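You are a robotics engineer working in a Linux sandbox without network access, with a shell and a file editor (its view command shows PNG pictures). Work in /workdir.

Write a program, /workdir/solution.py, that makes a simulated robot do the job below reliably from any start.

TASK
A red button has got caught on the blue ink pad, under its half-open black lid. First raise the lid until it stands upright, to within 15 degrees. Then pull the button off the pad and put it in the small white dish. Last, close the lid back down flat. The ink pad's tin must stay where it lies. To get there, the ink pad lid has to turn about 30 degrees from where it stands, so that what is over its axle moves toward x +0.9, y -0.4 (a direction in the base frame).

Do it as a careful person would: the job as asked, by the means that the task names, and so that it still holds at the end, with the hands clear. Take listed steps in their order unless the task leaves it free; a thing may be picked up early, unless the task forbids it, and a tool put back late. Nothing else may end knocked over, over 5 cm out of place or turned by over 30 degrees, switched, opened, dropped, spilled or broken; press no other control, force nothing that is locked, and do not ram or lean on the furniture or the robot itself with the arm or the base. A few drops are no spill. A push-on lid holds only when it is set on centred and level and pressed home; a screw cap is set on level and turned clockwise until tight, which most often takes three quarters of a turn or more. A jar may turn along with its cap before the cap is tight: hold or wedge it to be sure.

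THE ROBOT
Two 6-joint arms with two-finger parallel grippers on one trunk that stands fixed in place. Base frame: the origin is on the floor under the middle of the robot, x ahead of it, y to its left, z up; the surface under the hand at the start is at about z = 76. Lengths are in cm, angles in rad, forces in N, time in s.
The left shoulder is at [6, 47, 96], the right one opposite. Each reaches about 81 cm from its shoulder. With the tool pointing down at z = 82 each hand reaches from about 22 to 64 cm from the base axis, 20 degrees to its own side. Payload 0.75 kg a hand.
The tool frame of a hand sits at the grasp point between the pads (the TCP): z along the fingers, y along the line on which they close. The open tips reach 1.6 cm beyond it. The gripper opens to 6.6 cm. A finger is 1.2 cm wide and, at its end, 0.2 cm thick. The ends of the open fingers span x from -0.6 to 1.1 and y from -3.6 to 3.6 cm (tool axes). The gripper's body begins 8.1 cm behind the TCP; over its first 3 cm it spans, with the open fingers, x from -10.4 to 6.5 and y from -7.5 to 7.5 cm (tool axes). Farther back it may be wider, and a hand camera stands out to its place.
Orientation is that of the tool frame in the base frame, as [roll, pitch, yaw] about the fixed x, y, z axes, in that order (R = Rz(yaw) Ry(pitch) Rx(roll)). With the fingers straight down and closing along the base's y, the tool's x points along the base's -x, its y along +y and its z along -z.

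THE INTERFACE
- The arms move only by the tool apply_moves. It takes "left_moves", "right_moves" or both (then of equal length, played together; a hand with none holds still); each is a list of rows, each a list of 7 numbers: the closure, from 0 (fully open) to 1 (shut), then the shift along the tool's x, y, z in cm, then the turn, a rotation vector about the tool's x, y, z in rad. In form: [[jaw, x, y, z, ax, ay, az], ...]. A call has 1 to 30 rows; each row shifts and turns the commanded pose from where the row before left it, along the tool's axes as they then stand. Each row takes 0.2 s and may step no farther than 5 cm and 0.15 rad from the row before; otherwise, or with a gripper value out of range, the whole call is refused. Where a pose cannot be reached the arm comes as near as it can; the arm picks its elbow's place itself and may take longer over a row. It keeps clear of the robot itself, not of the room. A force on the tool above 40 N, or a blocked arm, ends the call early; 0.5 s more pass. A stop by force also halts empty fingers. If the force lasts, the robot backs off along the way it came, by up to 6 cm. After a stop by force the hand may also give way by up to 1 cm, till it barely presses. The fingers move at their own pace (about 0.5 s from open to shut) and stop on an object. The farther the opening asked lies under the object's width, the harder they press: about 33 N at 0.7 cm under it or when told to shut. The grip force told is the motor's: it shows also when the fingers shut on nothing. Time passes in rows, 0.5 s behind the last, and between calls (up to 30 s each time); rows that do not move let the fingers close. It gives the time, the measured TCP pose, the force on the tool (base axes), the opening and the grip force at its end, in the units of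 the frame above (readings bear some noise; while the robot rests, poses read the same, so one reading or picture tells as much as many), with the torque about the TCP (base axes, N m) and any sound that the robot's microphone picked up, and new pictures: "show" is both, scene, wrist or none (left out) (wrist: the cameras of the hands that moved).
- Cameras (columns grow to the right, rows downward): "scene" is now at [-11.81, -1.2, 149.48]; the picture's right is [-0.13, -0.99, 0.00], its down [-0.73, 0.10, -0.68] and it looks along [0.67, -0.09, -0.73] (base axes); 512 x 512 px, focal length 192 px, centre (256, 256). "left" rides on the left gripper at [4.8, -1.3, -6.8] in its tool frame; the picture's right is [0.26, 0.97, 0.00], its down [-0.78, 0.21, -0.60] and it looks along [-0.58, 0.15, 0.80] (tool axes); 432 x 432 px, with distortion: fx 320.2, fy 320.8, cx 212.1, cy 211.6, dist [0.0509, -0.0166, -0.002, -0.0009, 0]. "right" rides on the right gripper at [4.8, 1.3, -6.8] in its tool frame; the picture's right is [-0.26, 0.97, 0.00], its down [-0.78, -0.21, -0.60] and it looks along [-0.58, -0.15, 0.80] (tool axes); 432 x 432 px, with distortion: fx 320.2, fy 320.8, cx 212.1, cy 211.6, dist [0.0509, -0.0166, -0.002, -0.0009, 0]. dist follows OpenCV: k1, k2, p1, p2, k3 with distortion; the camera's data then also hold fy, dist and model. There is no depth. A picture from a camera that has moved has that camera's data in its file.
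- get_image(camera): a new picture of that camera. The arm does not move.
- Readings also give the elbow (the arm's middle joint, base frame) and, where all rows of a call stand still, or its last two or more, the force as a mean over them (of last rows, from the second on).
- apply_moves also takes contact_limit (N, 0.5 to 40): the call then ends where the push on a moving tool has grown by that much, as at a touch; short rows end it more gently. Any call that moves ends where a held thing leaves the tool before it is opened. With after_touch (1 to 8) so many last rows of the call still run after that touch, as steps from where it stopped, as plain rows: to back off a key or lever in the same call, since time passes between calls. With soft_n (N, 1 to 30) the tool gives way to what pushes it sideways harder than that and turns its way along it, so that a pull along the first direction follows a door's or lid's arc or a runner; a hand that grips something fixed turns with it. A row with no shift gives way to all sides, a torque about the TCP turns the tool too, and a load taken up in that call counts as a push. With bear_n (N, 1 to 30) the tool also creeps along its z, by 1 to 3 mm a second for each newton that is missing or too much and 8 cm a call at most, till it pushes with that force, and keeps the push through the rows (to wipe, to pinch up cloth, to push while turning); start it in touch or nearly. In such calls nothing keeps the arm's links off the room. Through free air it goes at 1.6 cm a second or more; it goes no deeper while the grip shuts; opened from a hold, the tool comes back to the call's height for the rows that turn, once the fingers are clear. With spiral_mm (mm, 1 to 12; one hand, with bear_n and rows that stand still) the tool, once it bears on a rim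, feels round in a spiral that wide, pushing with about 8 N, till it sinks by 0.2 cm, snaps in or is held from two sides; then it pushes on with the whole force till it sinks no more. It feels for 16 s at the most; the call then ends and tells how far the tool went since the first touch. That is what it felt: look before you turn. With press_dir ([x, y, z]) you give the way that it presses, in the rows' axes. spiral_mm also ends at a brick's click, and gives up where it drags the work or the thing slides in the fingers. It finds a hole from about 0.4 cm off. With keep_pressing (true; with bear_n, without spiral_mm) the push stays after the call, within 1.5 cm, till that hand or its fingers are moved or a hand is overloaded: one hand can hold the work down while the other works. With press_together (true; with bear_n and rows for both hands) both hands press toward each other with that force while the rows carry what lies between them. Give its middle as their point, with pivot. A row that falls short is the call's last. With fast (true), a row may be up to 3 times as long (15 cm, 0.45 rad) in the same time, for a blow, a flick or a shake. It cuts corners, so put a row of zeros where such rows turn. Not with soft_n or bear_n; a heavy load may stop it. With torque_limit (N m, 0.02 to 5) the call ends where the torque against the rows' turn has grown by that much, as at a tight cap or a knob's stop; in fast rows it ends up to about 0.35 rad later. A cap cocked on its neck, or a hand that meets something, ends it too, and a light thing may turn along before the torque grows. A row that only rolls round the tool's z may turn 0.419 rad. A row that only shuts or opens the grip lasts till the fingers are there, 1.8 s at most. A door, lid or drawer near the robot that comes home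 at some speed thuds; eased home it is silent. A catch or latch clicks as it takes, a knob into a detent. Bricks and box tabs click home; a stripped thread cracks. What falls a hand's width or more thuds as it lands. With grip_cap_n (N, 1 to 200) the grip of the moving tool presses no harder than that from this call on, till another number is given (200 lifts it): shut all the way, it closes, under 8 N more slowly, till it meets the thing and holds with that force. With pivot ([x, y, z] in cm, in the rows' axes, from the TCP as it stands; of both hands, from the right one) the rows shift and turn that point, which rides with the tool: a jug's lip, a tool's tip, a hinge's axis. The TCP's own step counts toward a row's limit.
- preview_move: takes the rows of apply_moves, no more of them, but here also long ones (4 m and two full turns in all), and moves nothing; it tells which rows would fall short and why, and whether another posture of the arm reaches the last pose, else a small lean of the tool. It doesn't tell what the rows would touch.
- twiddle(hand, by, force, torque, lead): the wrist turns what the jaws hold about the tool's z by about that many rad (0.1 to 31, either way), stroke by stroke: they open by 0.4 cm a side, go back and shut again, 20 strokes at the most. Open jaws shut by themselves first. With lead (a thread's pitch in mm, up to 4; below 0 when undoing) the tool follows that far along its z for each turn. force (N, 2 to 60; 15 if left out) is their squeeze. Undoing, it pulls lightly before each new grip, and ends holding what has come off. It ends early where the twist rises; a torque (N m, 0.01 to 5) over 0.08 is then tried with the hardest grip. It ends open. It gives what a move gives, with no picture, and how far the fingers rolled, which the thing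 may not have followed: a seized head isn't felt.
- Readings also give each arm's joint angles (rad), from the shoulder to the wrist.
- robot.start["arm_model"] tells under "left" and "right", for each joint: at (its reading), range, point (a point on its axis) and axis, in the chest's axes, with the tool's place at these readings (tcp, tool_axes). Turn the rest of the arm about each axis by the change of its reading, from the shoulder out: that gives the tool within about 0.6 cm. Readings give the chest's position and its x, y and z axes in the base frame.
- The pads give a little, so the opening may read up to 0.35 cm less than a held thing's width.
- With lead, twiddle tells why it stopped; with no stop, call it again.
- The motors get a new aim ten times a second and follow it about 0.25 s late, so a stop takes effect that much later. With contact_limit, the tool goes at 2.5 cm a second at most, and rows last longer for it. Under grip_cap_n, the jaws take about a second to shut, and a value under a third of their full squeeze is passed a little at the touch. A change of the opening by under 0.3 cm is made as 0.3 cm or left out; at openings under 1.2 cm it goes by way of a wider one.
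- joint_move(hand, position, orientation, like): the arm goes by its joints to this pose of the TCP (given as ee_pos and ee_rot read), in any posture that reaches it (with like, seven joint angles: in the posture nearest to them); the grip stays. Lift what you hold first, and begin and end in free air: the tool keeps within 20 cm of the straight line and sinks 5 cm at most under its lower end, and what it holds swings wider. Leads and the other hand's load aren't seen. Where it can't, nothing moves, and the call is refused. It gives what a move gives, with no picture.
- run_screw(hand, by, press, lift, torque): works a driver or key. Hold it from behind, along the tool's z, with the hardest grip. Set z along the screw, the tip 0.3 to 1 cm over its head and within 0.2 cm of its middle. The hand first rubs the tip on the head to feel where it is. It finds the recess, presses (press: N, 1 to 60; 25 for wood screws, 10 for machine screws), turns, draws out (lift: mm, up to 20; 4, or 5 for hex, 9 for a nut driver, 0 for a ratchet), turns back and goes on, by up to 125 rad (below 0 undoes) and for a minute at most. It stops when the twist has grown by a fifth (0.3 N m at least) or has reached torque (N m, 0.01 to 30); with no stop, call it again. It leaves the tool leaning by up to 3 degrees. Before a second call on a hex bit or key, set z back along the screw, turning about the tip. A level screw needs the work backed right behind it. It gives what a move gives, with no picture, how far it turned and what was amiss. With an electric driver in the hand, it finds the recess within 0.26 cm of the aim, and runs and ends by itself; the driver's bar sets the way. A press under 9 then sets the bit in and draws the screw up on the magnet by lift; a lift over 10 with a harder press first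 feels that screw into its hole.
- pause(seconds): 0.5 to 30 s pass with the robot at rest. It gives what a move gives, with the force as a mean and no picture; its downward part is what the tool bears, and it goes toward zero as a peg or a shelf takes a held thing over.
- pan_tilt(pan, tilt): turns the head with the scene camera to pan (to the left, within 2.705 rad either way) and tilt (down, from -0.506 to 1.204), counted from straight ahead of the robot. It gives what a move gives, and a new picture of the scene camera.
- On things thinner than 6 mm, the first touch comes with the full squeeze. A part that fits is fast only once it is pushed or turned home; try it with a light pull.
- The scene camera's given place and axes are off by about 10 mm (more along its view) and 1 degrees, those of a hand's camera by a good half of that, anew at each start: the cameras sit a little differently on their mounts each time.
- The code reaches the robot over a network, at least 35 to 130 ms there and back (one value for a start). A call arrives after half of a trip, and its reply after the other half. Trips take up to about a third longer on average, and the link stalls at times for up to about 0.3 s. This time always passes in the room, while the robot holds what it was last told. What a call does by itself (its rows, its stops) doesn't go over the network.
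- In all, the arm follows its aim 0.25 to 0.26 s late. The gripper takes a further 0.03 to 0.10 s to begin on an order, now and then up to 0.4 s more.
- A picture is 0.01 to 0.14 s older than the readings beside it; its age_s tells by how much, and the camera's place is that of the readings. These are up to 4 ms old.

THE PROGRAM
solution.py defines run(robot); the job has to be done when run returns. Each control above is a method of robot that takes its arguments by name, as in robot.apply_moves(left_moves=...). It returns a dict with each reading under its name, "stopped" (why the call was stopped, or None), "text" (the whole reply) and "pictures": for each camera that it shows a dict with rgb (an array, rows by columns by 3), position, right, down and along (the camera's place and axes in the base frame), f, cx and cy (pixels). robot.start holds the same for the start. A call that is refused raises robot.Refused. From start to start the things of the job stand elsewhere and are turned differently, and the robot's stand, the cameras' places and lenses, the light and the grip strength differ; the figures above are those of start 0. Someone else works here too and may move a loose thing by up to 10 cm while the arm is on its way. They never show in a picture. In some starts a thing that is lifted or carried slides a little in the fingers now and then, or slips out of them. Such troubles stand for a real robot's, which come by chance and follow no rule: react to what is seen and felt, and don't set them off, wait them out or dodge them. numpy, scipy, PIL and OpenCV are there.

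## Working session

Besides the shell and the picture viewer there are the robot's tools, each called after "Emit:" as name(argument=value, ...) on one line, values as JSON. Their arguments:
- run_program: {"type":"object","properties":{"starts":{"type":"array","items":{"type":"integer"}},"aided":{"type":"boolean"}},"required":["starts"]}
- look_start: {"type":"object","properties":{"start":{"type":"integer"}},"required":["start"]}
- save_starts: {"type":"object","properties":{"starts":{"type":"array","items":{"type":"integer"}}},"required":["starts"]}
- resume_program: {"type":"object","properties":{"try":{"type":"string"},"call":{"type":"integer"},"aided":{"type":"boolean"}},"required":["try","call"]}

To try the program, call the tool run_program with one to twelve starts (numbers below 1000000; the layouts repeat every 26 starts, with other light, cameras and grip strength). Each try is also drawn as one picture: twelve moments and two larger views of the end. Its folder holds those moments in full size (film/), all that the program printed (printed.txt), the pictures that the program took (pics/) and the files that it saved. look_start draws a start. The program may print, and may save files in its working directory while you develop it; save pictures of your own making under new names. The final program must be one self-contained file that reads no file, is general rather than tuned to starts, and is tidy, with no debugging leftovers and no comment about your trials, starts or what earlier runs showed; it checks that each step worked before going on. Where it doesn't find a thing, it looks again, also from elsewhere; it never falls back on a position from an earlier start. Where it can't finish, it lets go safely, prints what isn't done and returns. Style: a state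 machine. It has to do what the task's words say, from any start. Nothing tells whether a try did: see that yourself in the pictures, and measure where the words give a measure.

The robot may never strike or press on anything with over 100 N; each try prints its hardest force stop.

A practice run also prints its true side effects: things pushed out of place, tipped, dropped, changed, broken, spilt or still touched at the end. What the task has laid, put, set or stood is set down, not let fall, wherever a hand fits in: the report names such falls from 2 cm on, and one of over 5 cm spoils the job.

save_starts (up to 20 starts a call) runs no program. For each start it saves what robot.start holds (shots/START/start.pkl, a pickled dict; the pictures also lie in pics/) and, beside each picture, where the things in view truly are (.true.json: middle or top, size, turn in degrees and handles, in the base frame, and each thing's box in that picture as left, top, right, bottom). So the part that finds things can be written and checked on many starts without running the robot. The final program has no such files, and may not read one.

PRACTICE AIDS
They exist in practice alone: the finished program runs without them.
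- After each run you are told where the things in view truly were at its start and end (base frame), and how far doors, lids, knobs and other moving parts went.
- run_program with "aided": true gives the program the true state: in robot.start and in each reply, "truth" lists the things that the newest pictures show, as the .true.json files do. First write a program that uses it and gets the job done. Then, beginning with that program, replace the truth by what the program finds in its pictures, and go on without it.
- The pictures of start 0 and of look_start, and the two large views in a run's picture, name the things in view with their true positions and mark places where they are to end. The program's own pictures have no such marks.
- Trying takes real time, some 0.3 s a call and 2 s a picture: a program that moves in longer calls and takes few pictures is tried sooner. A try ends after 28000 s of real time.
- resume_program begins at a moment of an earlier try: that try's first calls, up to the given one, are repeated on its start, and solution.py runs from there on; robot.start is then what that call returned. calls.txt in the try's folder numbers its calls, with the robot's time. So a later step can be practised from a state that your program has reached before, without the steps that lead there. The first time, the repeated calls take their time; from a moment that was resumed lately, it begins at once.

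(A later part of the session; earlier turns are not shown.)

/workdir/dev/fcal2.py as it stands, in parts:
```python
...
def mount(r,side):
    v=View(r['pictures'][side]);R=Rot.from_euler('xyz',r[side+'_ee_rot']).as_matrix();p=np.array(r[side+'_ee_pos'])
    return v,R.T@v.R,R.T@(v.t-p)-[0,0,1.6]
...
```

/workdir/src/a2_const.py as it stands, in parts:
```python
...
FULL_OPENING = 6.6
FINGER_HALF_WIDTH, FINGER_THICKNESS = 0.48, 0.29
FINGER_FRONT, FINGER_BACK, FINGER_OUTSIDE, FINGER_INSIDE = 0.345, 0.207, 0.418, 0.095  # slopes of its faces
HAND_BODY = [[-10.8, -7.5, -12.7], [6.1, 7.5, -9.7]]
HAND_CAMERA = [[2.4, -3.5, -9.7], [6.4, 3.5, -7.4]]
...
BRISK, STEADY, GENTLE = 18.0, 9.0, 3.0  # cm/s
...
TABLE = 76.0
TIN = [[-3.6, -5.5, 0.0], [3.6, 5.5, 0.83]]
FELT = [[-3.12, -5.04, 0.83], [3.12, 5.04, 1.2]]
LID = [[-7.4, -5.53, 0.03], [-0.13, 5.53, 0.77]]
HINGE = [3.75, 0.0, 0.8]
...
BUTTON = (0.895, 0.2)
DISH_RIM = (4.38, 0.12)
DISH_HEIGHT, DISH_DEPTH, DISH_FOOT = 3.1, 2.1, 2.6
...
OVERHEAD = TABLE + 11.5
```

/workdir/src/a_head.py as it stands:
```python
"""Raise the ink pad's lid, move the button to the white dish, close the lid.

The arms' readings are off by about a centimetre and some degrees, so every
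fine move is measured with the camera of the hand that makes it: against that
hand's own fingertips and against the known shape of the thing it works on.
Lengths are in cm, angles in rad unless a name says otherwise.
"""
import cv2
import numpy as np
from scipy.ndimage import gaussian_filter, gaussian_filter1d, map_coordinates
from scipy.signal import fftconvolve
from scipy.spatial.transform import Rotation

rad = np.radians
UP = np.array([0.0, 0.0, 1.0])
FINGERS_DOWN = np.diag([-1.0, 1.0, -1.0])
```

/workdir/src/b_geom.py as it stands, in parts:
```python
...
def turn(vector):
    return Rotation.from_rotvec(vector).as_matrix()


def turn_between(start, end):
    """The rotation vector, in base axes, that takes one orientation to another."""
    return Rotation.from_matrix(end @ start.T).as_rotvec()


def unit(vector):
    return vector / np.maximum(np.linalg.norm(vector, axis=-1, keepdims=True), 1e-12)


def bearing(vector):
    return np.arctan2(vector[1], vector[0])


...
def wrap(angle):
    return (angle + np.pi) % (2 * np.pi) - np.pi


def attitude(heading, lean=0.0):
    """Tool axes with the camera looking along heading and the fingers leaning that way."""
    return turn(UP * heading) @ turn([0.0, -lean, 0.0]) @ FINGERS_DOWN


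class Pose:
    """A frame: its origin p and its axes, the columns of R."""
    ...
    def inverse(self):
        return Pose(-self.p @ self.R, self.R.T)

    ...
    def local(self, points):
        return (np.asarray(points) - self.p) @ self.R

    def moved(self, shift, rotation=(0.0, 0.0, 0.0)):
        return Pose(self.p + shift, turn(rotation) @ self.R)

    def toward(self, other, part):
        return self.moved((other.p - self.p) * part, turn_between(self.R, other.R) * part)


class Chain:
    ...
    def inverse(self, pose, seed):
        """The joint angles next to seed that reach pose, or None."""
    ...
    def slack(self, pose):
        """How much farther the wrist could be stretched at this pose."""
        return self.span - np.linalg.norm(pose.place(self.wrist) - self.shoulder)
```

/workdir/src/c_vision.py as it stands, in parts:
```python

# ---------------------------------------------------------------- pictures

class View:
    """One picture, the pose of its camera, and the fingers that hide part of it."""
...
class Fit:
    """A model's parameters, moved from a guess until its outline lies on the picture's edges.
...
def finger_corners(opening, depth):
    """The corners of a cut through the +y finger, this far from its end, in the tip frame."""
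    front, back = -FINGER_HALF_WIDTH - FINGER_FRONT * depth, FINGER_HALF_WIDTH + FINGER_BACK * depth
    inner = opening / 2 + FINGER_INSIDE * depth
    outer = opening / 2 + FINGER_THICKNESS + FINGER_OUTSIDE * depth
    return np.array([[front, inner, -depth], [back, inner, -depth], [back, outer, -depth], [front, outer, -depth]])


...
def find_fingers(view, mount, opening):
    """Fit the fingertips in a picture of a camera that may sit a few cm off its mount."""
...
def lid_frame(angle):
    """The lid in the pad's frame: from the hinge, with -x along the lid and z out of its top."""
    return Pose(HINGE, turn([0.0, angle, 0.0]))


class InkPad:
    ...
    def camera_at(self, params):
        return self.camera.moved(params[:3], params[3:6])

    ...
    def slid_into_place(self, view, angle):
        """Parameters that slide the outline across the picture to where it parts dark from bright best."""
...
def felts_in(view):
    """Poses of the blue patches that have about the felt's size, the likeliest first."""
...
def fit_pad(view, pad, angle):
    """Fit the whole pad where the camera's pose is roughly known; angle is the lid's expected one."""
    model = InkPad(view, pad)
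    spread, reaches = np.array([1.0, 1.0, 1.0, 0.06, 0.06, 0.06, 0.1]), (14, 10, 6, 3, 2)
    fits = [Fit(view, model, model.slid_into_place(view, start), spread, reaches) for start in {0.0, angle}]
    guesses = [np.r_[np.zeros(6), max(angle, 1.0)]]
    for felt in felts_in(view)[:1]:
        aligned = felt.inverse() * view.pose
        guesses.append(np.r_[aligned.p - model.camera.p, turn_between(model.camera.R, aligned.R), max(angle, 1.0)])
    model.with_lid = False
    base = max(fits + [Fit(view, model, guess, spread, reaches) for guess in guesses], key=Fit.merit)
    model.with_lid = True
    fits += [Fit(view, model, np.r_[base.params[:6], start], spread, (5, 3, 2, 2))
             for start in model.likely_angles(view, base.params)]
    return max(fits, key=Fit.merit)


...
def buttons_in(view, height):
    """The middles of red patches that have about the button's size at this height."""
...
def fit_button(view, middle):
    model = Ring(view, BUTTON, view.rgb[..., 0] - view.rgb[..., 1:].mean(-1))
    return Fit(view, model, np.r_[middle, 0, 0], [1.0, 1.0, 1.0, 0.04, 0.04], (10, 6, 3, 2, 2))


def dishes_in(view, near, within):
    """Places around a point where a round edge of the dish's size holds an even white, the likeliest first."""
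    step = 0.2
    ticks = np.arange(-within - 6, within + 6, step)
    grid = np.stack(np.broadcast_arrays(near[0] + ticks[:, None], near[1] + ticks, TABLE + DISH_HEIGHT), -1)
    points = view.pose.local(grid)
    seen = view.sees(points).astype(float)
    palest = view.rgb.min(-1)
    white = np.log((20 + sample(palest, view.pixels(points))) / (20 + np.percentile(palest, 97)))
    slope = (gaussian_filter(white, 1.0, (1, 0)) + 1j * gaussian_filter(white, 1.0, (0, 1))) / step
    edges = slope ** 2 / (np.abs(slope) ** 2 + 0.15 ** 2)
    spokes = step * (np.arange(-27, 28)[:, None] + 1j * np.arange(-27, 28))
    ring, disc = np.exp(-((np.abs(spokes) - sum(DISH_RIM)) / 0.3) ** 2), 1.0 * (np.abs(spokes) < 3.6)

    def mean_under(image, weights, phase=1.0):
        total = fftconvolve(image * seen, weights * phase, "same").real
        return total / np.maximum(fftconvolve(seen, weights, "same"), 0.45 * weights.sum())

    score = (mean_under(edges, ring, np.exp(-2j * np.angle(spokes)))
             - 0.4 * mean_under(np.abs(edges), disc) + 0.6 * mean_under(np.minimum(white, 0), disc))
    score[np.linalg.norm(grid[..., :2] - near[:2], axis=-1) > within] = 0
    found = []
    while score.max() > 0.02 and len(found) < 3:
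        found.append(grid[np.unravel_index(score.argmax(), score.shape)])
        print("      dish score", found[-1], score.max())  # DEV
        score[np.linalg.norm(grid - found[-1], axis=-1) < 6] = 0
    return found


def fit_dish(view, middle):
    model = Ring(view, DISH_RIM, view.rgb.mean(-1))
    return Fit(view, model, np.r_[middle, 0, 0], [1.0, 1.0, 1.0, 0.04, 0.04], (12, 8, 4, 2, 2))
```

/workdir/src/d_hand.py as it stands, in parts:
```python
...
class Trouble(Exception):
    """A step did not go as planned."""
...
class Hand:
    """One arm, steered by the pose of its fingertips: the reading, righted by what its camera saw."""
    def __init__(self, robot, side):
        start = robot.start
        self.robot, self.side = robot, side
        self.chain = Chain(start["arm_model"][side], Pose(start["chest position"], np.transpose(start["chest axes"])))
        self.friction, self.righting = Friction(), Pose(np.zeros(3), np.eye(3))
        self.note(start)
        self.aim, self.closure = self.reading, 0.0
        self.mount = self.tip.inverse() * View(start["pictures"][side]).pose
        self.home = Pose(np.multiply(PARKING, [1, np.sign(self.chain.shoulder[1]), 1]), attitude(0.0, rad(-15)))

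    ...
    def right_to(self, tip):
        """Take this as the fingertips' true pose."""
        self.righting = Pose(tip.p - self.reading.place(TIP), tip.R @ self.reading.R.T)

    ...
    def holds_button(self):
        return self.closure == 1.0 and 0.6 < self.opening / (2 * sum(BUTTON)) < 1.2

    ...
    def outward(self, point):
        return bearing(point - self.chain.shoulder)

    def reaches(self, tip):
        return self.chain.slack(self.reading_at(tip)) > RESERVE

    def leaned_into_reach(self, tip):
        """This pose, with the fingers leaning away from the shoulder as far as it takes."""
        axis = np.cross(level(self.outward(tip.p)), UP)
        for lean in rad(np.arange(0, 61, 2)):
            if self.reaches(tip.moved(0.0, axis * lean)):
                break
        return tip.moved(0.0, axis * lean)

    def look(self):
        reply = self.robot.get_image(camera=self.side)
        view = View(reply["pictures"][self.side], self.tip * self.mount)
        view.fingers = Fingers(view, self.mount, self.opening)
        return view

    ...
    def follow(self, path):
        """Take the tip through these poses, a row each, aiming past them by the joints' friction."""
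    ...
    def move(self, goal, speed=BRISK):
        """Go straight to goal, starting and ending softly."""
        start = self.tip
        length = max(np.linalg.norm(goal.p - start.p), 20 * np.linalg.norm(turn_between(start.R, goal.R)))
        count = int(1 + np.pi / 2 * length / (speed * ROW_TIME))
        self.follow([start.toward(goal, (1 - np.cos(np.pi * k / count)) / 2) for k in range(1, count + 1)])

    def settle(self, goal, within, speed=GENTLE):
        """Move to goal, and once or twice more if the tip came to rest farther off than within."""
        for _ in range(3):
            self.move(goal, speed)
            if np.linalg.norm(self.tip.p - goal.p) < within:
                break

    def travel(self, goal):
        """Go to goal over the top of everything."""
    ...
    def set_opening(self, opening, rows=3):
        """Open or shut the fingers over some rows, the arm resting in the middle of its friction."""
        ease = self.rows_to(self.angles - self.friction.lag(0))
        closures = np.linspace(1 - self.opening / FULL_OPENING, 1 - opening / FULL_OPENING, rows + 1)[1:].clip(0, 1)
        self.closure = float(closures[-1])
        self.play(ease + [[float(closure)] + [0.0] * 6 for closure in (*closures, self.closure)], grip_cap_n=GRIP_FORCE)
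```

```bash
cd /workdir && python3 - <<'E'
s=open('src/c_vision.py').read()
s=s.replace('''    fits = [Fit(view, model, model.slid_into_place(view, start), spread, reaches) for start in {0.0, angle}]
''','''    guesses = [np.zeros(7)] + [model.slid_into_place(view, start) for start in {0.0, angle}]
    fits = [Fit(view, model, guess, spread, reaches) for guess in guesses]
''')
s=s.replace('def dishes_in(view, near, within):','def dishes_in(view, near, within, least_score):').replace('score.max() > 0.02 and','score.max() > least_score and')
open('src/c_vision.py','w').write(s)
s=open('src/a_head.py').read().replace('import cv2\n','from collections import Counter\n\nimport cv2\n');open('src/a_head.py','w').write(s)
E
cat >> src/a2_const.py <<'E'
CARRYING = TABLE + 4.7
PAD_LOOKOUTS = [[-10, 0, 12.5], [-16, 0, 20], [-10, 0, 12.5], [-12, 4, 15], [-12, -4, 15]]  # in the pad's frame
TABLE_LOOKOUTS = [[28, 16, 102], [28, 2, 102], [18, 8, 102]]  # y toward the hand's own side

# The job.
UPRIGHT, UPRIGHT_RANGE, FLAT = rad(94), (rad(86), rad(101)), rad(3)
PICK_OPENING, PICK_LEAN = 3.6, rad(9)
MOST_VISITS = 8
E
cat > src/e_job.py <<'E'


# ---------------------------------------------------------------- room for the hand

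def hand_points(opening):
    """Points all over the fingers and the underside of the hand, in the tip frame."""
    finger = np.concatenate([finger_corners(opening, depth) for depth in (0, 0.5, 1, 1.6, 2.3, 3, 4, 5, 6, 7, 8.5)])
    undersides = [np.stack(np.meshgrid(*np.linspace(low[:2], high[:2], 8).T, high[2]), -1).reshape(-1, 3)
                  for low, high in (HAND_BODY, HAND_CAMERA)]
    return np.concatenate([finger, finger * [1, -1, 1], *undersides])


def gap_to_box(points, box):
    return np.linalg.norm(np.maximum(np.maximum(box[0] - points, points - box[1]), 0), axis=1).min()


def gap_to_dish(points, dish):
    above = points[:, 2] - dish[2]
    radius = np.interp(above, [-DISH_HEIGHT, -1.0], [DISH_FOOT, sum(DISH_RIM)])
    return np.maximum(np.linalg.norm((points - dish)[:, :2], axis=1) - radius, above).min()


def apart(first, second):
    return np.linalg.norm(np.subtract(first, second)[:2])


def at_height(point, height):
    return np.array([*point[:2], height])


def lookout(point, axes):
    """A pose with these axes from which the hand's camera sees point between the open fingers."""
    return Pose(point - 8 * unit(np.cross(axes[:, 1], UP)) + 10 * UP, axes)


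# ---------------------------------------------------------------- the job

class Job:
    """The state machine. Each state does one step, checks it, and returns the next state."""

    STEPS = ("raise the lid", "put the button in the dish", "close the lid")

    def __init__(self, robot):
        self.robot, self.hands = robot, [Hand(robot, side) for side in ("left", "right")]
        self.pad, self.lid = None, rad(60)
        self.button, self.dish = None, None
        self.pick_lean = PICK_LEAN
        self.calibrated, self.done, self.visits = False, set(), Counter()

    def run(self):
        state = self.calibrate
        while state is not None:
            self.visits[state.__name__] += 1
            if self.visits[state.__name__] > MOST_VISITS:
                state = self.give_up
            print("==", state.__name__)  # DEV
            try:
                state = state()
            except (Trouble, self.robot.Refused) as trouble:
                print(f"{state.__name__}: {trouble}")
                state = None if state == self.give_up else self.recover
        left = [step for step in self.STEPS if step not in self.done]
        print("Not done: " + "; ".join(left) if left else "Done.")

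    # ------------------------------------------------------------ states

    def calibrate(self):
        """Park the hands, and find where each camera sits from its picture of the fingers."""
        for hand in self.hands:
            hand.set_opening(FULL_OPENING, 1)
            hand.travel(hand.home)
        for hand in self.hands:
            fits = []
            for shift in ([0, 0, 0], [-4, 0, -6], [-2, -0.3 * hand.home.p[1], -6]):
                if fits:
                    hand.travel(hand.home.moved(shift))
                view = hand.look()
                view.fingers = None
                fits.append(find_fingers(view, hand.mount, hand.opening))
                print("      fingers", fits[-1].params, fits[-1].support)  # DEV
                if fits[-1].support > 0.9:
                    break
            hand.mount = Pose(max(fits, key=Fit.merit).params, hand.mount.R)
        self.calibrated = True
        return self.find_pad

    def find_pad(self):
        for view in self.surveys():
            for felt in felts_in(view):
                self.pad = felt
                if self.lid_hand().reaches(Pose(felt.p, attitude(self.lid_hand().outward(felt.p), rad(40)))):
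                    if self.inspect_pad(self.lid_hand()):
                        return self.next_step()
        self.pad = None
        print("The ink pad is nowhere to be seen.")
        return self.give_up

    def raise_lid(self):
        """Turn the lid toward upright with the fingertips, unless the last look found it so."""
        low, high = UPRIGHT_RANGE
        if low < self.lid < high:
            self.done.add("raise the lid")
            return self.next_step()
        if self.lid < rad(30):
            print("The lid lies too low to get a finger under it.")
            return self.give_up
        hand = self.lid_hand()
        if self.lid < low:
            self.push_lid(hand, UPRIGHT)
        else:
            self.pull_lid(hand, UPRIGHT + rad(3))
        self.lid = UPRIGHT
        return self.raise_lid if self.inspect_pad(hand) else self.find_pad

    def find_dish(self):
        for view in self.surveys():
            errors = [felt.p - self.pad.p for felt in felts_in(view) if apart(felt.p, self.pad.p) < 5]
            for dish in dishes_in(view, self.pad.p, 35, 0.38):
                self.dish = dish - (errors[0] if errors else 0)
                print("      dish", self.dish)  # DEV
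                return self.next_step()
        print("The dish is nowhere to be seen.")
        return self.give_up

    def find_button(self):
        """Look where the button was last, then at every red spot, and tell whether it is in the dish."""
        for guess in self.button_guesses():
            hand = max(self.hands, key=lambda hand: self.aptness(hand, guess))
            axes = hand.tip.R if apart(hand.tip.p, guess) < 6 else attitude(hand.outward(guess))
            self.bring(hand, lookout(guess, axes))
            view = hand.look()
            if self.measure_button(view, guess, 15):
                if apart(self.button, self.dish) < 7:
                    self.measure_dish(view)
                if apart(self.button, self.dish) < DISH_RIM[0] - 0.5 and self.button[2] > TABLE + 0.7:
                    self.done.add("put the button in the dish")
                    return self.close_lid
                return self.grasp
        print("The button is nowhere to be seen.")
        return self.give_up

    def grasp(self):
        """Bring the fingertips down beside the button by sight, take it by its rim and lift it."""
        hand, pose = self.choose_grasp()
        self.bring(hand, lookout(self.button, pose.R))
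        view = hand.look()
        if self.on_pad(self.button) and self.measure_pad(hand, view) and abs(self.lid - rad(90)) > rad(13):
            self.done.discard("raise the lid")
            return self.find_pad
        if not self.measure_button(view, self.button, 4):
            return self.find_button
        hand.set_opening(PICK_OPENING, 1)
        hand.travel(Pose(self.button + 3 * UP, pose.R))
        for _ in range(4):
            if not self.measure_button(hand.look(), self.button, 1.5):
                return self.recover
            above = Pose(self.button + 0.7 * UP, pose.R)
            if apart(hand.tip.p, above.p) < 0.15 and abs(hand.tip.p[2] - above.p[2]) < 0.3:
                break
            hand.settle(above, 0.12)
        self.pick_lean = np.arccos(-pose.R[2, 2])
        self.lower(hand, self.button + UP * (FINGER_HALF_WIDTH * np.sin(self.pick_lean) - BUTTON[1] + 0.04), pose.R)
        self.measure_button(hand.look(), self.button, 1.5); print("      button in tip frame", hand.tip.local(self.button))  # DEV
        hand.set_opening(2 * sum(BUTTON) + 0.4, 2)
        hand.set_opening(0.0, 4)
        print("      gripped", hand.opening, hand.tip.p)  # DEV
        if not hand.holds_button():
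            return self.recover
        hand.move(hand.tip.moved(0.8 * UP), GENTLE / 2)
        hand.look()  # DEV
        hand.move(Pose(at_height(hand.tip.p, CARRYING), pose.R), GENTLE)
        return self.carry if hand.holds_button() else self.recover

    def carry(self):
        """Take the button over the dish, low above the table, and find the dish beneath it."""
        hand = self.holder()
        cost, pose = self.choose_release(hand, self.dish - DISH_DEPTH * UP)
        if pose is None:
            return self.hand_on
        self.carry_to(hand, Pose(at_height(self.dish, CARRYING), pose.R))
        for _ in range(3):
            if not hand.holds_button():
                return self.recover
            if not self.measure_dish(hand.look()):
                break
            if apart(hand.tip.p, self.dish) < 0.5:
                return self.set_down
            if apart(hand.tip.p, self.dish) > 2.5:
                return self.carry
            hand.settle(Pose(self.dish + 1.6 * UP, pose.R), 0.3)
        self.dish = None
        return self.find_dish

    def set_down(self):
        self.release(self.holder(), self.dish - DISH_DEPTH * UP)
        return self.find_button

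    def hand_on(self):
        """Lay the button on the table between the arms, for the one that reaches the dish."""
        self.lay_aside(self.holder())
        return self.find_button

    def close_lid(self):
        """Pull the lid over till it drops, and press it flat if it stays ajar."""
        hand = self.lid_hand()
        if not self.inspect_pad(hand):
            return self.find_pad
        if self.lid < FLAT:
            self.done.add("close the lid")
            return self.withdraw
        self.pull_lid(hand, rad(35) if self.lid > rad(60) else rad(-2))
        self.lid = 0.0
        return self.close_lid

    def withdraw(self):
        for hand in self.hands:
            self.park(hand)

    def recover(self):
        """Open any hand that is empty, lift it clear, and take up the job where it stands."""
        for hand in self.hands:
            if hand.closure == 1.0 and not hand.holds_button():
                self.button = at_height(hand.tip.p, self.button[2])
                hand.set_opening(PICK_OPENING, 1)
            height = CARRYING if hand.holds_button() else OVERHEAD
            if hand.tip.p[2] < height - 1:
                hand.move(hand.leaned_into_reach(Pose(at_height(hand.tip.p, height), hand.tip.R)), STEADY)
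        return self.next_step()

    def give_up(self):
        """Lay down what is held and draw the hands back."""
        if self.holder():
            self.lay_aside(self.holder())
        return self.withdraw()

    def next_step(self):
        if not self.calibrated:
            return self.calibrate
        if self.pad is None:
            return self.find_pad
        if "raise the lid" not in self.done:
            return self.raise_lid
        if "put the button in the dish" in self.done:
            return self.close_lid
        if self.dish is None:
            return self.find_dish
        if self.holder():
            return self.carry
        return self.grasp if self.button is not None and not self.visits["grasp"] else self.find_button

    # ------------------------------------------------------------ looking

    def surveys(self):
        """Views of the table: from the head, straight and turned, then from the empty hands."""
        for pan in (0.0, 0.3, -0.3):
            for hand in self.hands:
                self.park(hand)
            yield View(self.robot.pan_tilt(pan=pan, tilt=0.95)["pictures"]["scene"])
        for hand in self.hands:
            for place in TABLE_LOOKOUTS if not hand.holds_button() else []:
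                self.bring(hand, Pose(place * np.sign(hand.home.p), attitude(0.0)))
                yield hand.look()

    def button_guesses(self):
        last = self.pad.place([0, 0, FELT[1][2]]) if self.button is None else self.button
        yield last
        for view in self.surveys():
            spots = [spot for spot in buttons_in(view, TABLE + 0.8) if apart(spot, last) < 35]
            yield from sorted(spots, key=lambda spot: apart(spot, last))[:2]

    def inspect_pad(self, hand):
        """Measure the pad from in front of it; where that fails, from other places."""
        for place in PAD_LOOKOUTS:
            self.bring(hand, Pose(self.pad.place(place), attitude(self.pad_heading())))
            view = hand.look()
            if self.measure_pad(hand, view) and apart(hand.tip.p, self.pad.place(place)) < 4:
                if self.button is None:
                    self.measure_button(view, self.pad.place([0, 0, FELT[1][2]]), 6)
                return True
        return False

    def measure_pad(self, hand, view):
        """Take the pad's place and the lid's angle from a view.

        The pad lies level on the table, so the view also rights the hand's height and tilt.
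        """
        fit = fit_pad(view, self.pad, self.lid)
        print("      pad fit", round(fit.support, 2), fit.count, fit.params[:3], np.degrees(fit.params[3:]))  # DEV
        if fit.support < 0.75 or fit.count < 100:
            return False
        tip_at_pad = fit.model.camera_at(fit.params) * hand.mount.inverse()
        axes = hand.tip.R @ tip_at_pad.R.T
        heading = turn(UP * bearing(axes[:, 0] + np.cross(axes[:, 1], UP)))
        hand.right_to(Pose(at_height(hand.tip.p, TABLE + tip_at_pad.p[2]), heading @ tip_at_pad.R))
        self.pad, self.lid = hand.tip * tip_at_pad.inverse(), fit.params[6]
        view.pose = hand.tip * hand.mount
        print("      pad", self.pad.p, round(np.degrees(self.pad_heading()), 1), "righting", hand.righting.p, np.degrees(turn_between(np.eye(3), hand.righting.R)))  # DEV
        return True

    def measure_button(self, view, near, within):
        for spot in sorted(buttons_in(view, near[2]), key=lambda spot: apart(spot, near)):
            if apart(spot, near) < within:
                fit = fit_button(view, spot)
                print("      button fit", round(fit.support, 2), fit.count, fit.params[:3], np.degrees(fit.params[3:]))  # DEV
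                if fit.support > 0.8 and fit.count > 40 and -1.5 < fit.params[2] - TABLE < DISH_HEIGHT + 1:
                    self.button = fit.params[:3]
                    return True
        return False

    def measure_dish(self, view):
        for spot in dishes_in(view, self.dish, 12, 0.15):
            fit = fit_dish(view, spot)
            print("      dish fit", round(fit.support, 2), fit.count, fit.params[:3], np.degrees(fit.params[3:]))  # DEV
            if fit.support > 0.7 and fit.count > 30 and abs(fit.params[2] - TABLE - DISH_HEIGHT) < 1.5:
                self.dish = fit.params[:3]
                return True
        return False

    # ------------------------------------------------------------ choosing

    def holder(self):
        return next((hand for hand in self.hands if hand.holds_button()), None)

    def pad_heading(self):
        return bearing(self.pad.R[:, 0])

    def on_pad(self, point):
        return (np.abs(self.pad.local(point)[:2]) < TIN[1][:2]).all()

    def aptness(self, hand, point):
        """How well a hand is placed for a point: by its reach, and by being there already."""
        return hand.chain.slack(Pose(point, FINGERS_DOWN)) + 20 * (apart(hand.tip.p, point) < 6)

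    def lid_hand(self):
        return min(self.hands, key=lambda hand: apart(hand.chain.shoulder, self.pad.place(HINGE)))

    def room(self, pose, opening):
        """The hand's least distance from the lid, and from the tin and the dish unless it works in them."""
        points = pose.place(hand_points(opening))
        gaps = [gap_to_box((self.pad * lid_frame(self.lid)).local(points), LID)]
        if not self.on_pad(pose.p):
            gaps.append(gap_to_box(self.pad.local(points), TIN))
        if self.dish is not None and apart(pose.p, self.dish) > DISH_FOOT:
            gaps.append(gap_to_dish(points, self.dish))
        return min(gaps)

    def choose_pose(self, hand, point, heading, lean):
        """The cost and the pose nearest to this heading and lean that reaches point with room to spare."""
        options = [(np.inf, None)]
        for swing in rad(np.arange(-90, 91, 15)):
            for tilt in rad(np.arange(0, 46, 3)):
                pose = Pose(point, attitude(heading + swing, tilt))
                if hand.reaches(pose):
                    cramped = max(0.0, 1.0 - self.room(pose, PICK_OPENING))
                    options.append((abs(tilt - lean) + 0.2 * abs(swing) + cramped, pose))
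        return min(options, key=lambda option: option[0])

    def choose_release(self, hand, point):
        return self.choose_pose(hand, point, (hand.outward(point) + hand.outward(self.button)) / 2, self.pick_lean)

    def choose_grasp(self):
        """The hand and pose that suit the button best, and if possible the dish too."""
        options = []
        for hand in self.hands:
            heading = self.pad_heading() if self.on_pad(self.button) else hand.outward(self.button)
            cost, pose = self.choose_pose(hand, self.button, heading, PICK_LEAN)
            onward = self.choose_release(hand, self.dish - DISH_DEPTH * UP)[0]
            print("      option", hand.side, round(cost, 2), round(onward, 2), pose and (round(np.degrees(bearing(np.cross(pose.R[:, 1], UP)))), round(np.degrees(np.arccos(-pose.R[2, 2]))), self.room(pose, PICK_OPENING)))  # DEV
            options.append((cost + 0.5 * min(onward, 2.0), hand, pose))
        cost, hand, pose = min(options, key=lambda option: option[0])
        if pose is None:
            raise Trouble("neither hand reaches the button")
        return hand, pose

    # ------------------------------------------------------------ moving

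    def park(self, hand):
        if apart(hand.tip.p, hand.home.p) < 3:
            return
        if hand.holds_button():
            self.carry_to(hand, Pose(at_height(hand.home.p, CARRYING), attitude(hand.outward(hand.home.p))))
        else:
            hand.travel(hand.home)

    def bring(self, hand, pose):
        """Park the other hand, and take this one to a pose, wide open."""
        for other in self.hands:
            if other is not hand:
                self.park(other)
        hand.travel(pose)
        if hand.closure > 0:
            hand.set_opening(FULL_OPENING, 2)

    def push_lid(self, hand, angle):
        """Turn the lid up to angle with the fingers' fronts, which stand plumb against its rim."""
        axes = attitude(self.pad_heading(), np.arctan(FINGER_FRONT))

        def against(angle, gap=0.0):
            rim, lower = lid_frame(angle).place([[LID[0][0], 0, 0], [LID[0][0] + 1.5, 0, 0]])
            place = [min(rim[0], lower[0]) - FINGER_HALF_WIDTH - gap, 0.0, rim[2] - 1.5]
            return hand.leaned_into_reach(Pose(self.pad.place(place), axes))

        hand.set_opening(PICK_OPENING, 1)
        hand.move(against(self.lid, 3.0), STEADY)
        hand.settle(against(self.lid, 1.0), 0.5)
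        hand.follow([against(self.lid, 0.5)] + [against(now) for now in np.arange(self.lid, angle, rad(2))]
                    + [against(angle)] * 2)
        hand.move(against(angle, 3.0), STEADY)

    def pull_lid(self, hand, angle):
        """Turn the lid down to angle with the fingertips on its top face."""
        axes = attitude(self.pad_heading())

        def against(angle, gap=0.0):
            place = lid_frame(angle).place([LID[0][0] + 1.8, 0.0, LID[1][2] + FINGER_HALF_WIDTH * np.sin(angle) + gap])
            return hand.leaned_into_reach(Pose(self.pad.place(place), axes))

        hand.set_opening(1.5, 1)
        hand.travel(against(self.lid, 3.0))
        hand.settle(against(self.lid, 2.0), 0.5)
        hand.follow([against(self.lid, gap) for gap in (1.5, 1.0, 0.5)]
                    + [against(now) for now in np.arange(self.lid, angle, rad(-3))] + [against(angle)])
        hand.move(against(angle, 2.0), GENTLE)

    def carry_to(self, hand, goal):
        """Carry the button low: straight, or round the front of the pad, or else over the top."""
        start, goal = hand.tip, hand.leaned_into_reach(goal)
        front = [self.pad.place([-5.0, y, CARRYING - TABLE])
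                 for y in (self.pad.local(start.p)[1], np.clip(self.pad.local(goal.p)[1], -12, 12))]
        for corners in ([], front[:1], front):
            stops = [start, *(hand.leaned_into_reach(Pose(corner, start.R)) for corner in corners), goal]
            rooms = [self.room(here.toward(there, part), hand.opening)
                     for here, there in zip(stops, stops[1:]) for part in np.linspace(0, 1, 12)]
            if min(rooms) > min(1.3, rooms[0] - 0.05, rooms[-1] - 0.05):
                print("      route", len(corners), np.round(rooms, 1))  # DEV
                for stop in stops[1:]:
                    hand.move(stop, STEADY)
                return
        hand.travel(goal)

    def lower(self, hand, point, axes):
        """Come straight down to point, and a little farther if the tip stays above it."""
        for _ in range(3):
            hand.move(Pose(point, axes), GENTLE)
            if hand.tip.p[2] < point[2] + 0.08:
                break
            point = at_height(hand.tip.p, point[2])

    def release(self, hand, floor):
        """Set the held button down at this point of a level surface and lift the fingers off it."""
        axes = hand.tip.R
        dip = sum(BUTTON) * abs(np.sin(np.arccos(-axes[2, 2]) - self.pick_lean))
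        self.lower(hand, floor + UP * (dip + 0.15), axes)
        self.button = at_height(hand.tip.p, floor[2] + BUTTON[1])
        hand.set_opening(hand.opening + 0.6, 2)
        hand.set_opening(PICK_OPENING - 0.3, 1)
        hand.move(hand.leaned_into_reach(hand.tip.moved(4 * UP)), GENTLE)

    def lay_aside(self, hand):
        """Set the button on the bare table, at a place that both arms reach."""
        things = [thing for thing in (self.pad.p, self.dish) if thing is not None]
        places = [np.array([x, y, TABLE]) for x in (30.0, 24.0) for y in (0.0, 6.0, -6.0)]
        place = max(places, key=lambda place: min(14, *(apart(place, thing) for thing in things)))
        pose = self.choose_release(hand, place)[1]
        self.carry_to(hand, Pose(at_height(place, CARRYING), pose.R))
        self.release(hand, place)


def run(robot):
    Job(robot).run()
E
cat > dev/wrap.py <<'E'


# DEV wrapper
import pickle, traceback
np.set_printoptions(precision=2, suppress=True, linewidth=200)
class Spy:
    def __init__(s, robot):
        s._r = robot; s.start = robot.start; s.Refused = robot.Refused; s.log = []; s.n = 0; s.seen = {}; s.job = None
    def __getattr__(s, name):
        f = getattr(s._r, name)
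        def call(**kw):
            r = f(**kw); s.n += 1
            for line in r["text"].splitlines():
                if any(w in line.lower() for w in ("sound", "thud", "click", "heard", "stopp", "short")): print("   !! call", s.n, line[:200])
            if r.get("pictures"):
                side = list(r["pictures"])[0]; h = {x.side: x for x in s.job.hands}.get(side)
                s.log.append(dict(n=s.n, t=r.get("time_s"), side=side, picture=r["pictures"][side], truth=r.get("truth"),
                                  tip=h and (h.tip.p, h.tip.R), mount=h and (h.mount.p, h.mount.R), opening=h and h.opening,
                                  pad=s.job.pad and (s.job.pad.p, s.job.pad.R), lid=s.job.lid, button=s.job.button, dish=s.job.dish))
                print("    pic", len(s.log) - 1, "call", s.n, side, "t", r.get("time_s"))
            for t in r.get("truth") or []:
                if t["name"] in ("ink pad", "ink pad lid", "button", "white bead dish"):
                    now = (t["centre"], t.get("yaw"), t.get("tilt"), t.get("now"))
                    if s.seen.get(t["name"]) != now: print("   ## truth", t["name"], *now); s.seen[t["name"]] = now
            return r
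        return call
def run(robot):
    spy = Spy(robot); spy.job = Job(spy)
    try: spy.job.run()
    except Exception: traceback.print_exc(); print(traceback.format_exc())
    pickle.dump(spy.log, open("log.pkl", "wb"))
    if QUIET: print("." * 3000)
QUIET = False
E
cat > build.sh <<'E'
#!/bin/bash
cd /workdir
if [ "$1" = final ]; then cat src/a_head.py src/a2_const.py src/b_geom.py src/c_vision.py src/d_hand.py src/e_job.py | grep -v '# DEV$' > solution.py
else cat src/a_head.py src/a2_const.py src/b_geom.py src/c_vision.py src/d_hand.py src/e_job.py dev/wrap.py $1 > solution.py; fi
python3 -c "import ast;ast.parse(open('/workdir/solution.py').read())"; python3 -m pyflakes solution.py 2>/dev/null; wc -l solution.py
E
chmod +x build.sh; ./build.sh
```

```text
1195 solution.py
```

Emit:
run_program(starts=[0], aided=true)

```text
start 0: the program ran to its end; ended at 262 s after 194 calls; force stops 7, the hardest at 49 N; side effects: none; picture: runs/008_start0/film.png
truly, at the start (base frame, cm): ink pad lid middle [42.6, -11.0, 80.3], turned to 59.7 degrees (shut 0.0, open 180.0); button middle [38.3, -10.4, 77.4], turned 10.0 degrees; bead dish top [49.5, 6.3, 77.0], turned -90.0 degrees; ink pad middle [40.5, -10.0, 76.6], turned -115.0 degrees; white bead dish middle [49.5, 6.3, 77.8], turned -90.0 degrees; coral floss skein middle [49.5, 31.2, 76.7], turned -92.0 degrees; small findings box lid middle [60.1, -14.9, 78.1], turned 137.0 degrees; teal floss skein middle [51.9, 31.0, 76.7], turned -89.0 degrees
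truly, at the end (base frame, cm): ink pad lid middle [44.9, -12.1, 80.4], turned to 96.6 degrees (shut 0.0, open 180.0); button middle [27.9, -24.6, 76.2], turned 65.0 degrees; bead dish top [49.5, 6.3, 77.0], turned -90.0 degrees; ink pad middle [40.5, -10.2, 76.6], turned -115.0 degrees; coral floss skein middle [49.5, 31.2, 76.7], turned -92.0 degrees; teal floss skein middle [51.9, 31.0, 76.7], turned -89.0 degrees; yellow floss skein middle [54.3, 30.8, 76.7], turned -90.0 degrees; floss tray middle [54.5, 31.0, 77.1], turned -90.0 degrees; tailor's chalk middle [56.2, -49.4, 76.3], turned -55.0 degrees; white bead dish middle [49.5, 6.3, 77.8], turned -90.0 degrees; small hoop inner ring middle [55.0, 50.5, 76.5], turned -90.0 degrees; small hoop outer ring middle [55.7, 50.5, 76.5], turned -90.0 degrees; small findings box middle [60.1, -14.9, 77.3], turned 137.0 degrees
truly, parts that move: ink pad lid turns from 0 (shut) to 180 (open) degrees: 59.7 at the start, 59.7 to 96.6 on the way, 96.6 at the end; seed bead organiser lid turns from 0 (shut) to 180 (open) degrees: -0 at the start, -0 to -0 on the way, -0 at the end; cut bead organiser lid turns from 0 (shut) to 180 (open) degrees: -0 at the start, -0 to -0 on the way, -0 at the end
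2 -0.1] lag [ 12 -48  25  21  36 -42] ways [-1  1 -1 -1  1  0] open 3.64
        r  4 at [ 28.57 -24.72  77.66] err [-0.5  -0.07 -0.18] [ 0.   0.4 -0.1] lag [ 17 -50  20  23  37 -43] ways [-1  1  1  1 -1 -1] open 3.64
    pic 44 call 179 right t None
      button fit 0.91 82 [ 28.54 -25.01  75.27] [-2.02  1.34]
        r  5 at [ 28.48 -24.9   76.  ] err [-0.07  0.11  0.03] [ 0.  -0.  -0.1] lag [ 20 -51  19  25  38 -39] ways [-1  1  1 -1 -1  0] open 3.64
        r  1 at [ 28.48 -24.92  75.98] err [-0.07  0.1   0.01] [ 0.2  0.3 -0.1] lag [ 18 -35  26  33  36 -52] ways [-1  0  0  1  0 -1] open 3.64
    pic 45 call 182 right t None
      button fit 1.0 90 [ 28.76 -24.9   75.15] [-0.48  1.01]
        r  1 at [ 28.62 -24.94  75.98] err [-0.15 -0.04  0.13] [ 0.1  0.  -0.4] lag [ 21 -58  42  30  38 -47] ways [-1  1 -1 -1 -1  1] open 3.64
        r  1 at [ 28.64 -24.9   75.99] err [-0.13  0.    0.14] [-0.1  0.1  0.4] lag [ 22 -62  42  28  41 -50] ways [-1  1 -1  0  0 -1] open 3.64
        r  1 at [ 28.65 -24.91  75.98] err [-0.11 -0.01  0.13] [-0.   0.1  0.5] lag [ 21 -66  43  33  44 -67] ways [-1  1 -1  0 -1  1] open 3.64
    pic 46 call 186 right t None
      button fit 1.0 90 [ 28.76 -24.9   75.17] [-0.6   0.97]
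   !! call 187 stopped in row 3 (right hand): the force on the tool passed its limit at 49 N (the readings are from after the stop); the commanded pose is now the measured one
grasp: the right hand was stopped: stopped in row 3 (right hand): the force on the tool passed its limit at 49 N (the readings are from after the stop); the commanded pose is now the measured one
== recover
        r 11 at [ 29.13 -24.68  87.54] err [0.57 0.29 0.04] [-0.3 -0.1 -0.6] lag [ 16 -15  18  19  44 -41] ways [ 0 -1 -1  0  1  0] open 3.64
== find_button
        r  4 at [ 23.33 -30.77  88.16] err [ 0.33 -0.32  0.66] [ 0.1 -0.5 -0.4] lag [ -2 -36  -7  23  65 -65] ways [ 1 -1  1  0  1  1] open 3.64
        r  2 at [ 22.75 -30.71  85.01] err [-0.25 -0.26 -0.15] [-0.5  0.1  0.1] lag [  5 -68   2  17  71 -57] ways [ 1  1  1  1 -1  1] open 3.64
    pic 47 call 192 right t None
      button fit 1.0 90 [ 29.   -24.75  75.01] [-0.62  0.75]
== give_up
        r  2 at [ 23.   -30.66  87.75] err [0.29 0.1  0.25] [ 0.1 -0.3 -0. ] lag [  2 -37   8  19  69 -58] ways [ 0 -1 -1  0  1  0] open 6.59
        r 10 at [ 26.93 -30.91  95.92] err [ 0.93  0.09 -1.08] [-2.3 -0.2 -1. ] lag [ 16 -19  -7 -10  50 -28] ways [-1  1 -1  1  1  1] open 6.59
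Not done: put the button in the dish; close the lid
```

```bash
cd /workdir && sed -n 1,135p runs/008_start0/printed.txt | cut -c1-190
```

```text
== calibrate
   ## truth ink pad lid [42.6, -11.0, 80.3] None None 59.7
   ## truth button [38.3, -10.4, 77.4] 10.0 0 None
   ## truth ink pad [40.5, -10.0, 76.6] -115.0 0 None
   ## truth white bead dish [49.5, 6.3, 77.8] -90.0 0 None
        l 13 at [25.85 31.07 97.35] err [-0.15  0.07  0.35] [-1.1 -0.6 -0.1] lag [-4  9 -4 10 -3 -8] ways [-1 -1  1  0  1 -1] open 6.59
        r  9 at [ 26.15 -31.04  97.23] err [ 0.15 -0.04  0.23] [ 1.  -0.9  0.1] lag [-4 17 -9  2  0 -8] ways [-1 -1  1  1 -1 -1] open 6.59
    pic 0 call 5 left t None
      fingers [ 4.93 -1.2  -8.54] 1.0
    pic 1 call 6 right t None
      fingers [ 4.56  1.71 -8.55] 1.0
== find_pad
    pic 2 call 7 scene t 11.2
        r 12 at [32.43 -6.82 87.88] err [-0.25  0.02 -0.62] [-1.3  0.1 -0.2] lag [-1 -3  1 -3  2  2] ways [ 1  1 -1 -1  1  1] open 6.59
    pic 3 call 9 right t None
      pad fit 1.0 299 [ 0.7  -0.27  0.13] [ 2.48 -0.89  1.84 59.82]
      pad [ 40.76 -11.11  76.  ] -26.2 righting [0.   0.   0.14] [ 1.86 -1.86  0.  ]
      button fit 1.0 90 [ 38.6  -11.49  77.3 ] [-0.77  0.09]
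== raise_lid
        r  8 at [37.62 -9.57 81.72] err [-0.04  0.01  0.03] [0.3 0.1 0.1] lag [ -3  -7 -11   2   4  -3] ways [ 1  1  1 -1 -1  1] open 3.64
        r  6 at [ 39.5  -10.45  81.72] err [0.04 0.02 0.02] [ 0.   0.2 -0.1] lag [ 1 -5  1  5  4  1] ways [-1  1 -1 -1  0 -1] open 3.64
   ## truth ink pad lid [44.7, -12.0, 80.5] None None 94.9
        r 21 at [ 44.06 -12.75  82.68] err [ 0.01 -0.02 -0.01] [ 0.1  0.3 -0. ] lag [-1 -4 -2  5  3 -4] ways [-1  1 -1  1  0 -1] open 3.64
        r  3 at [ 41.24 -11.63  82.32] err [-0.13 -0.22 -0.36] [-0.9  0.2  0.1] lag [ -3  36 -14  -1   6  -3] ways [ 1 -1  1 -1  0  1] open 3.64
        r  3 at [ 41.23 -11.74  87.49] err [-0.01 -0.12 -0.01] [-0.2 -0.  -0.1] lag [-1 35  3 -3 -2  1] ways [ 0 -1 -1  1  1 -1] open 3.64
        r  5 at [31.83 -6.67 88.57] err [0.05 0.02 0.07] [-0.4 -0.2 -0.2] lag [ -1  39 -20  -8   7   7] ways [ 1 -1  1  1  1 -1] open 3.64
    pic 4 call 18 right t None
      pad fit 0.91 265 [-0.16 -0.22 -0.02] [ 0.58 -0.34  0.15 87.86]
      pad [ 40.89 -11.07  76.  ] -26.4 righting [0.   0.   0.13] [ 2.24 -2.43  0.  ]
== raise_lid
== find_dish
        r 12 at [ 25.84 -30.98  97.2 ] err [-0.16  0.02  0.2 ] [ 1.2 -0.9 -0.3] lag [ -1  15  -5   7 -10   2] ways [-1 -1  1 -1  1 -1] open 6.59
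    pic 5 call 20 scene t 38.8
      dish score [51.89  5.73 79.1 ] 0.5488994448334412
      dish [51.03  5.71 79.1 ]
== grasp
      option left 0.37 0.0 (-26, 30, np.float64(5.201967329544238))
      option right 0.0 0.47 (-26, 9, np.float64(3.639130613838441))
        r 12 at [31.43 -8.1  86.73] err [-0.01 -0.16 -0.58] [-1.4  0.4  0.2] lag [-4 -4 -4  0  9 -6] ways [ 1  1 -1 -1  1  1] open 6.59
    pic 6 call 22 right t None
      pad fit 0.95 200 [-0.15  0.   -0.18] [-0.14  0.02  0.39 86.95]
      pad [ 40.99 -11.22  76.  ] -26.8 righting [ 0.    0.   -0.05] [ 2.11 -2.34  0.  ]
      button fit 1.0 90 [ 38.77 -11.57  77.38] [-1.02 -0.02]
        r  4 at [ 38.7  -11.5   87.47] err [-0.07  0.07 -0.03] [ 0.2 -0.3  0.1] lag [ 3 -8  5 -5 -2  3] ways [-1  1 -1  1  1 -1] open 3.6
        r  4 at [ 38.75 -11.36  80.41] err [-0.02  0.21  0.03] [ 0.3  0.1 -0.2] lag [  3  -5 -16   5   9   0] ways [-1  1  1 -1 -1  1] open 3.6
    pic 7 call 26 right t None
      button fit 1.0 90 [ 38.68 -11.23  77.23] [-0.43 -0.27]
        r  7 at [ 38.6  -11.34  77.82] err [-0.08 -0.12 -0.11] [-0.1  0.2  0.1] lag [ -3  -5 -12   5   9  -5] ways [ 1  1  1 -1 -1  1] open 3.6
        r  1 at [ 38.73 -11.1   78.04] err [0.05 0.13 0.11] [ 0.1 -0.2  0. ] lag [-1 14 -2  1  5 -2] ways [ 1  0 -1  0  0  1] open 3.6
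        r  1 at [ 38.67 -11.34  77.82] err [-0.   -0.12 -0.11] [-0.1 -0.1 -0. ] lag [  2  14 -10  -1   0   1] ways [-1  0  1  0  0  0] open 3.6
    pic 8 call 30 right t None
      button fit 1.0 90 [ 38.69 -11.28  77.21] [-1.04 -0.77]
        r  2 at [ 38.83 -11.19  77.32] err [0.14 0.09 0.19] [ 0.2 -0.3  0.1] lag [-1 -8 -6  0  7 -2] ways [ 0  1  0  0 -1  0] open 3.6
        r  1 at [ 38.84 -11.17  77.32] err [0.01 0.02 0.19] [ 0.2 -0.3  0.1] lag [  1 -15   8   0  -6   0] ways [ 0  1 -1  0  1  0] open 3.56
   ## truth ink pad lid [44.9, -11.9, 80.4] None None 96.0
   ## truth button [38.4, -10.3, 77.4] 10.0 0 None
   ## truth ink pad [40.6, -9.9, 76.6] -115.0 0 None
        r  1 at [ 38.98 -11.03  77.36] err [0.14 0.15 0.23] [-0.2 -0.1  0.1] lag [  2 -10  -7  -2   9  -1] ways [ 0  1 -1  0  1  0] open 3.56
    pic 9 call 34 right t None
      button fit 1.0 90 [ 38.81 -11.13  77.25] [-0.81 -0.72]
      button in tip frame [ 0.12 -0.17  0.08]
   ## truth ink pad lid [44.9, -12.1, 80.4] None None 96.6
   ## truth button [38.6, -10.0, 77.4] 10.0 0 None
   ## truth ink pad [40.5, -10.2, 76.6] -115.0 0 None
   ## truth button [38.6, -10.1, 77.4] 9.0 1 None
      gripped 2.05 [ 39.01 -10.98  77.38]
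   ## truth button [38.5, -10.4, 77.8] 9.0 1 None
        r  5 at [ 38.93 -11.23  77.72] err [-0.08 -0.24 -0.46] [-0.8  0.4 -0.1] lag [ 0 38 -6 -2  9  5] ways [ 0 -1 -1  0  1 -1] open 2.05
    pic 10 call 38 right t None
   ## truth button [38.4, -10.6, 80.7] 9.0 1 None
        r  8 at [ 38.8  -11.42  80.62] err [-0.12 -0.19 -0.08] [-0.2  0.3 -0. ] lag [ 1 36 -6  1  8  2] ways [-1 -1  0  1  1 -1] open 2.05
== carry
   ## truth button [38.4, -10.6, 87.4] 9.0 1 None
        r  4 at [ 38.82 -11.49  87.33] err [ 0.01 -0.07 -0.17] [ 0.  -0.2  0.1] lag [-1 34  4 -2 -2  2] ways [ 0 -1 -1  1  1 -1] open 2.05
   ## truth button [50.5, 6.3, 87.6] 87.0 27 None
        r 18 at [51.08  5.68 87.06] err [ 0.04 -0.03 -0.44] [-0.5  0.4  0.1] lag [  1   6 -16   0  15  -2] ways [-1  1 -1  1  1 -1] open 2.05
   ## truth button [50.4, 6.5, 81.7] 80.0 27 None
        r  3 at [50.94  5.94 81.2 ] err [-0.09  0.23  0.5 ] [ 0.5 -0.5  0.1] lag [  0  -6 -12  -1  11  -3] ways [ 1  1  0  0 -1  1] open 2.05
    pic 11 call 43 right t None
      dish score [61.63  8.91 79.1 ] 0.19382688079748528
      dish score [60.63 -1.49 79.1 ] 0.17002113491534496
      dish score [52.03 -2.69 79.1 ] 0.1664653030128214
      dish fit 0.45 20 [61.05  9.   79.42] [ 0.6  -0.07]
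      dish fit 0.0 0 [60.63 -1.49 79.1 ] [0. 0.]
      dish fit 0.0 0 [52.03 -2.69 79.1 ] [0. 0.]
== find_dish
      route 0 [ 2.8  1.7  1.7  1.7  1.7  2.1  2.5  4.2  7.2  8.1  9.4 11.5]
   ## truth button [28.8, -26.1, 81.2] 69.0 4 None
   ## truth button [25.7, -30.7, 81.0] 68.0 9 None
        r 39 at [ 25.93 -31.19  80.93] err [-0.07 -0.19  0.23] [ 0.6 -0.7  0.1] lag [ -1  18 -12   3  -5  -4] ways [-1 -1  1 -1  1 -1] open 2.05
    pic 12 call 46 scene t 83.3
      dish score [51.79  5.78 79.1 ] 0.5370777277543944
      dish [51.1   5.57 79.1 ]
== carry
      route 2 [12.  12.  12.  12.  12.  12.  12.  12.  12.  12.  12.  12.1 12.1  9.8  8.1  7.   6.7  4.6  3.8  3.8  3.8  3.8  4.4  4.2  4.2  3.5  2.7  2.   1.7  1.4  1.4  1.4  1.3  1.7  2.  
   ## truth button [25.0, -30.6, 80.4] 68.0 10 None
        r  1 at [ 25.19 -31.1   80.36] err [-0.26 -0.16 -0.34] [-0.6  0.5  0. ] lag [ -2 -14  -9  -1   0  -4] ways [ 1  1  1  0 -1  1] open 2.05
   !! call 48 stopped in row 12 (right hand): the held thing left the tool; the commanded pose is now the measured one
   ## truth button [27.9, -24.6, 76.2] 65.0 0 None
carry: the right hand was stopped: stopped in row 12 (right hand): the held thing left the tool; the commanded pose is now the measured one
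== recover
        r  7 at [ 29.4  -22.81  87.45] err [-0.04 -0.18 -0.05] [-0.  -0.1 -0.3] lag [ -3  19  12   1 -11   0] ways [ 0 -1 -1 -1  1  1] open 3.6
== find_button
        r  4 at [ 23.26 -27.55  87.37] err [0.21 0.09 0.12] [ 0.5 -0.3 -0.1] lag [ -8  16  -3   1 -10  -6] ways [ 1 -1  1  0 -1  1] open 3.6
    pic 13 call 53 right t None
      button fit 1.0 90 [ 28.59 -25.16  75.41] [-0.71  1.13]
== grasp
      option left inf 0.0 None
      option right 0.0 0.47 (44, 9, np.float64(5.913846754387568))
        r  2 at [ 22.8  -30.66  87.53] err [-0.04  0.06  0.03] [0.2 0.1 0.1] lag [-4 16 -4  6 -9 -7] ways [-1 -1  1  0 -1 -1] open 6.59
        r  1 at [ 22.61 -30.89  85.05] err [-0.23 -0.17 -0.36] [-0.5  0.5  0.1] lag [ -6 -15   2   1 -11  -8] ways [ 1  1  1 -1 -1  1] open 6.59
    pic 14 call 56 right t None
      button fit 1.0 90 [ 28.98 -24.73  75.04] [-0.79  0.86]
        r  2 at [ 22.63 -30.89  87.61] err [ 0.04 -0.01  0.11] [ 0.6 -0.1  0.2] lag [-13  15  18   8 -20 -23] ways [ 0 -1 -1  0  1  0] open 3.6
        r  4 at [ 28.75 -24.83  87.25] err [-0.24 -0.09 -0.25] [-0.5  1.  -0.2] lag [ -8 -13  15   8  -9  -8] ways [ 1  1 -1 -1  1  1] open 3.6
        r  5 at [ 29.15 -24.5   78.1 ] err [0.17 0.23 0.06] [ 0.4 -0.3  0.1] lag [ -5 -12  -3  11  -8 -12] ways [ 0  1  1 -1 -1  0] open 3.6
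    pic 15 call 61 right t None
      button fit 1.0 90 [ 28.42 -25.03  75.37] [-2.57  1.92]
        r  6 at [ 28.51 -24.92  76.01] err [ 0.09  0.11 -0.06] [ 0.2 -0.1  0.3] lag [ -8  -9  -5  15 -12 -19] ways [ 1  1  1 -1 -1  1] open 3.6
        r  1 at [ 28.51 -24.97  76.33] err [0.08 0.06 0.26] [ 0.  -0.3  0.2] lag [ -6  20  -6   5 -12 -13] ways [ 1 -1  1 -1  1  1] open 3.6
        r  1 at [ 28.36 -25.1   75.98] err [-0.06 -0.07 -0.09] [-0.3  0.  -0.3] lag [ -1 -11   2  -4  -7   4] ways [-1  1  0  1 -1 -1] open 3.6
    pic 16 call 65 right t None
      button fit 1.0 90 [ 28.81 -24.93  75.16] [-0.46  1.22]
        r  2 at [ 28.38 -25.05  75.94] err [-0.43 -0.12  0.08] [-0.3  0.6  0.4] lag [  2 -18  14  10   4 -15] ways [-1  1 -1  1 -1 -1] open 3.64
   !! call 67 stopped in row 3 (right hand): the force on the tool passed its limit at 40 N (the readings are from after the stop); the commanded pose is now the measured one
grasp: the right hand was stopped: stopped in row 3 (right hand): the force on the tool passed its limit at 40 N (the readings are from after the stop); the commanded pose is now the measure
== recover
        r 11 at [ 28.33 -25.27  87.49] err [-0.04 -0.2  -0.01] [-0.   0.1  0. ] lag [ -7  16  18   9  -8 -16] ways [ 0 -1 -1  0  1  0] open 3.6
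== find_button
        r  4 at [ 23.29 -30.61  87.75] err [ 0.16 -0.05  0.25] [ 0.5 -0.5 -0.2] lag [-6  4  5  6 -9 -9] ways [-1 -1  1  0  1 -1] open 3.6
        r  2 at [ 23.02 -30.5   84.76] err [-0.1   0.06 -0.41] [-0.6  0.5  0.3] lag [ -4 -11   2   5  -6  -9] ways [ 1  1  1  0 -1  0] open 3.6
    pic 17 call 72 right t None
      button fit 1.0 90 [ 29.03 -24.63  74.88] [-0.76  0.71]
== grasp
      option left inf 0.0 None
```

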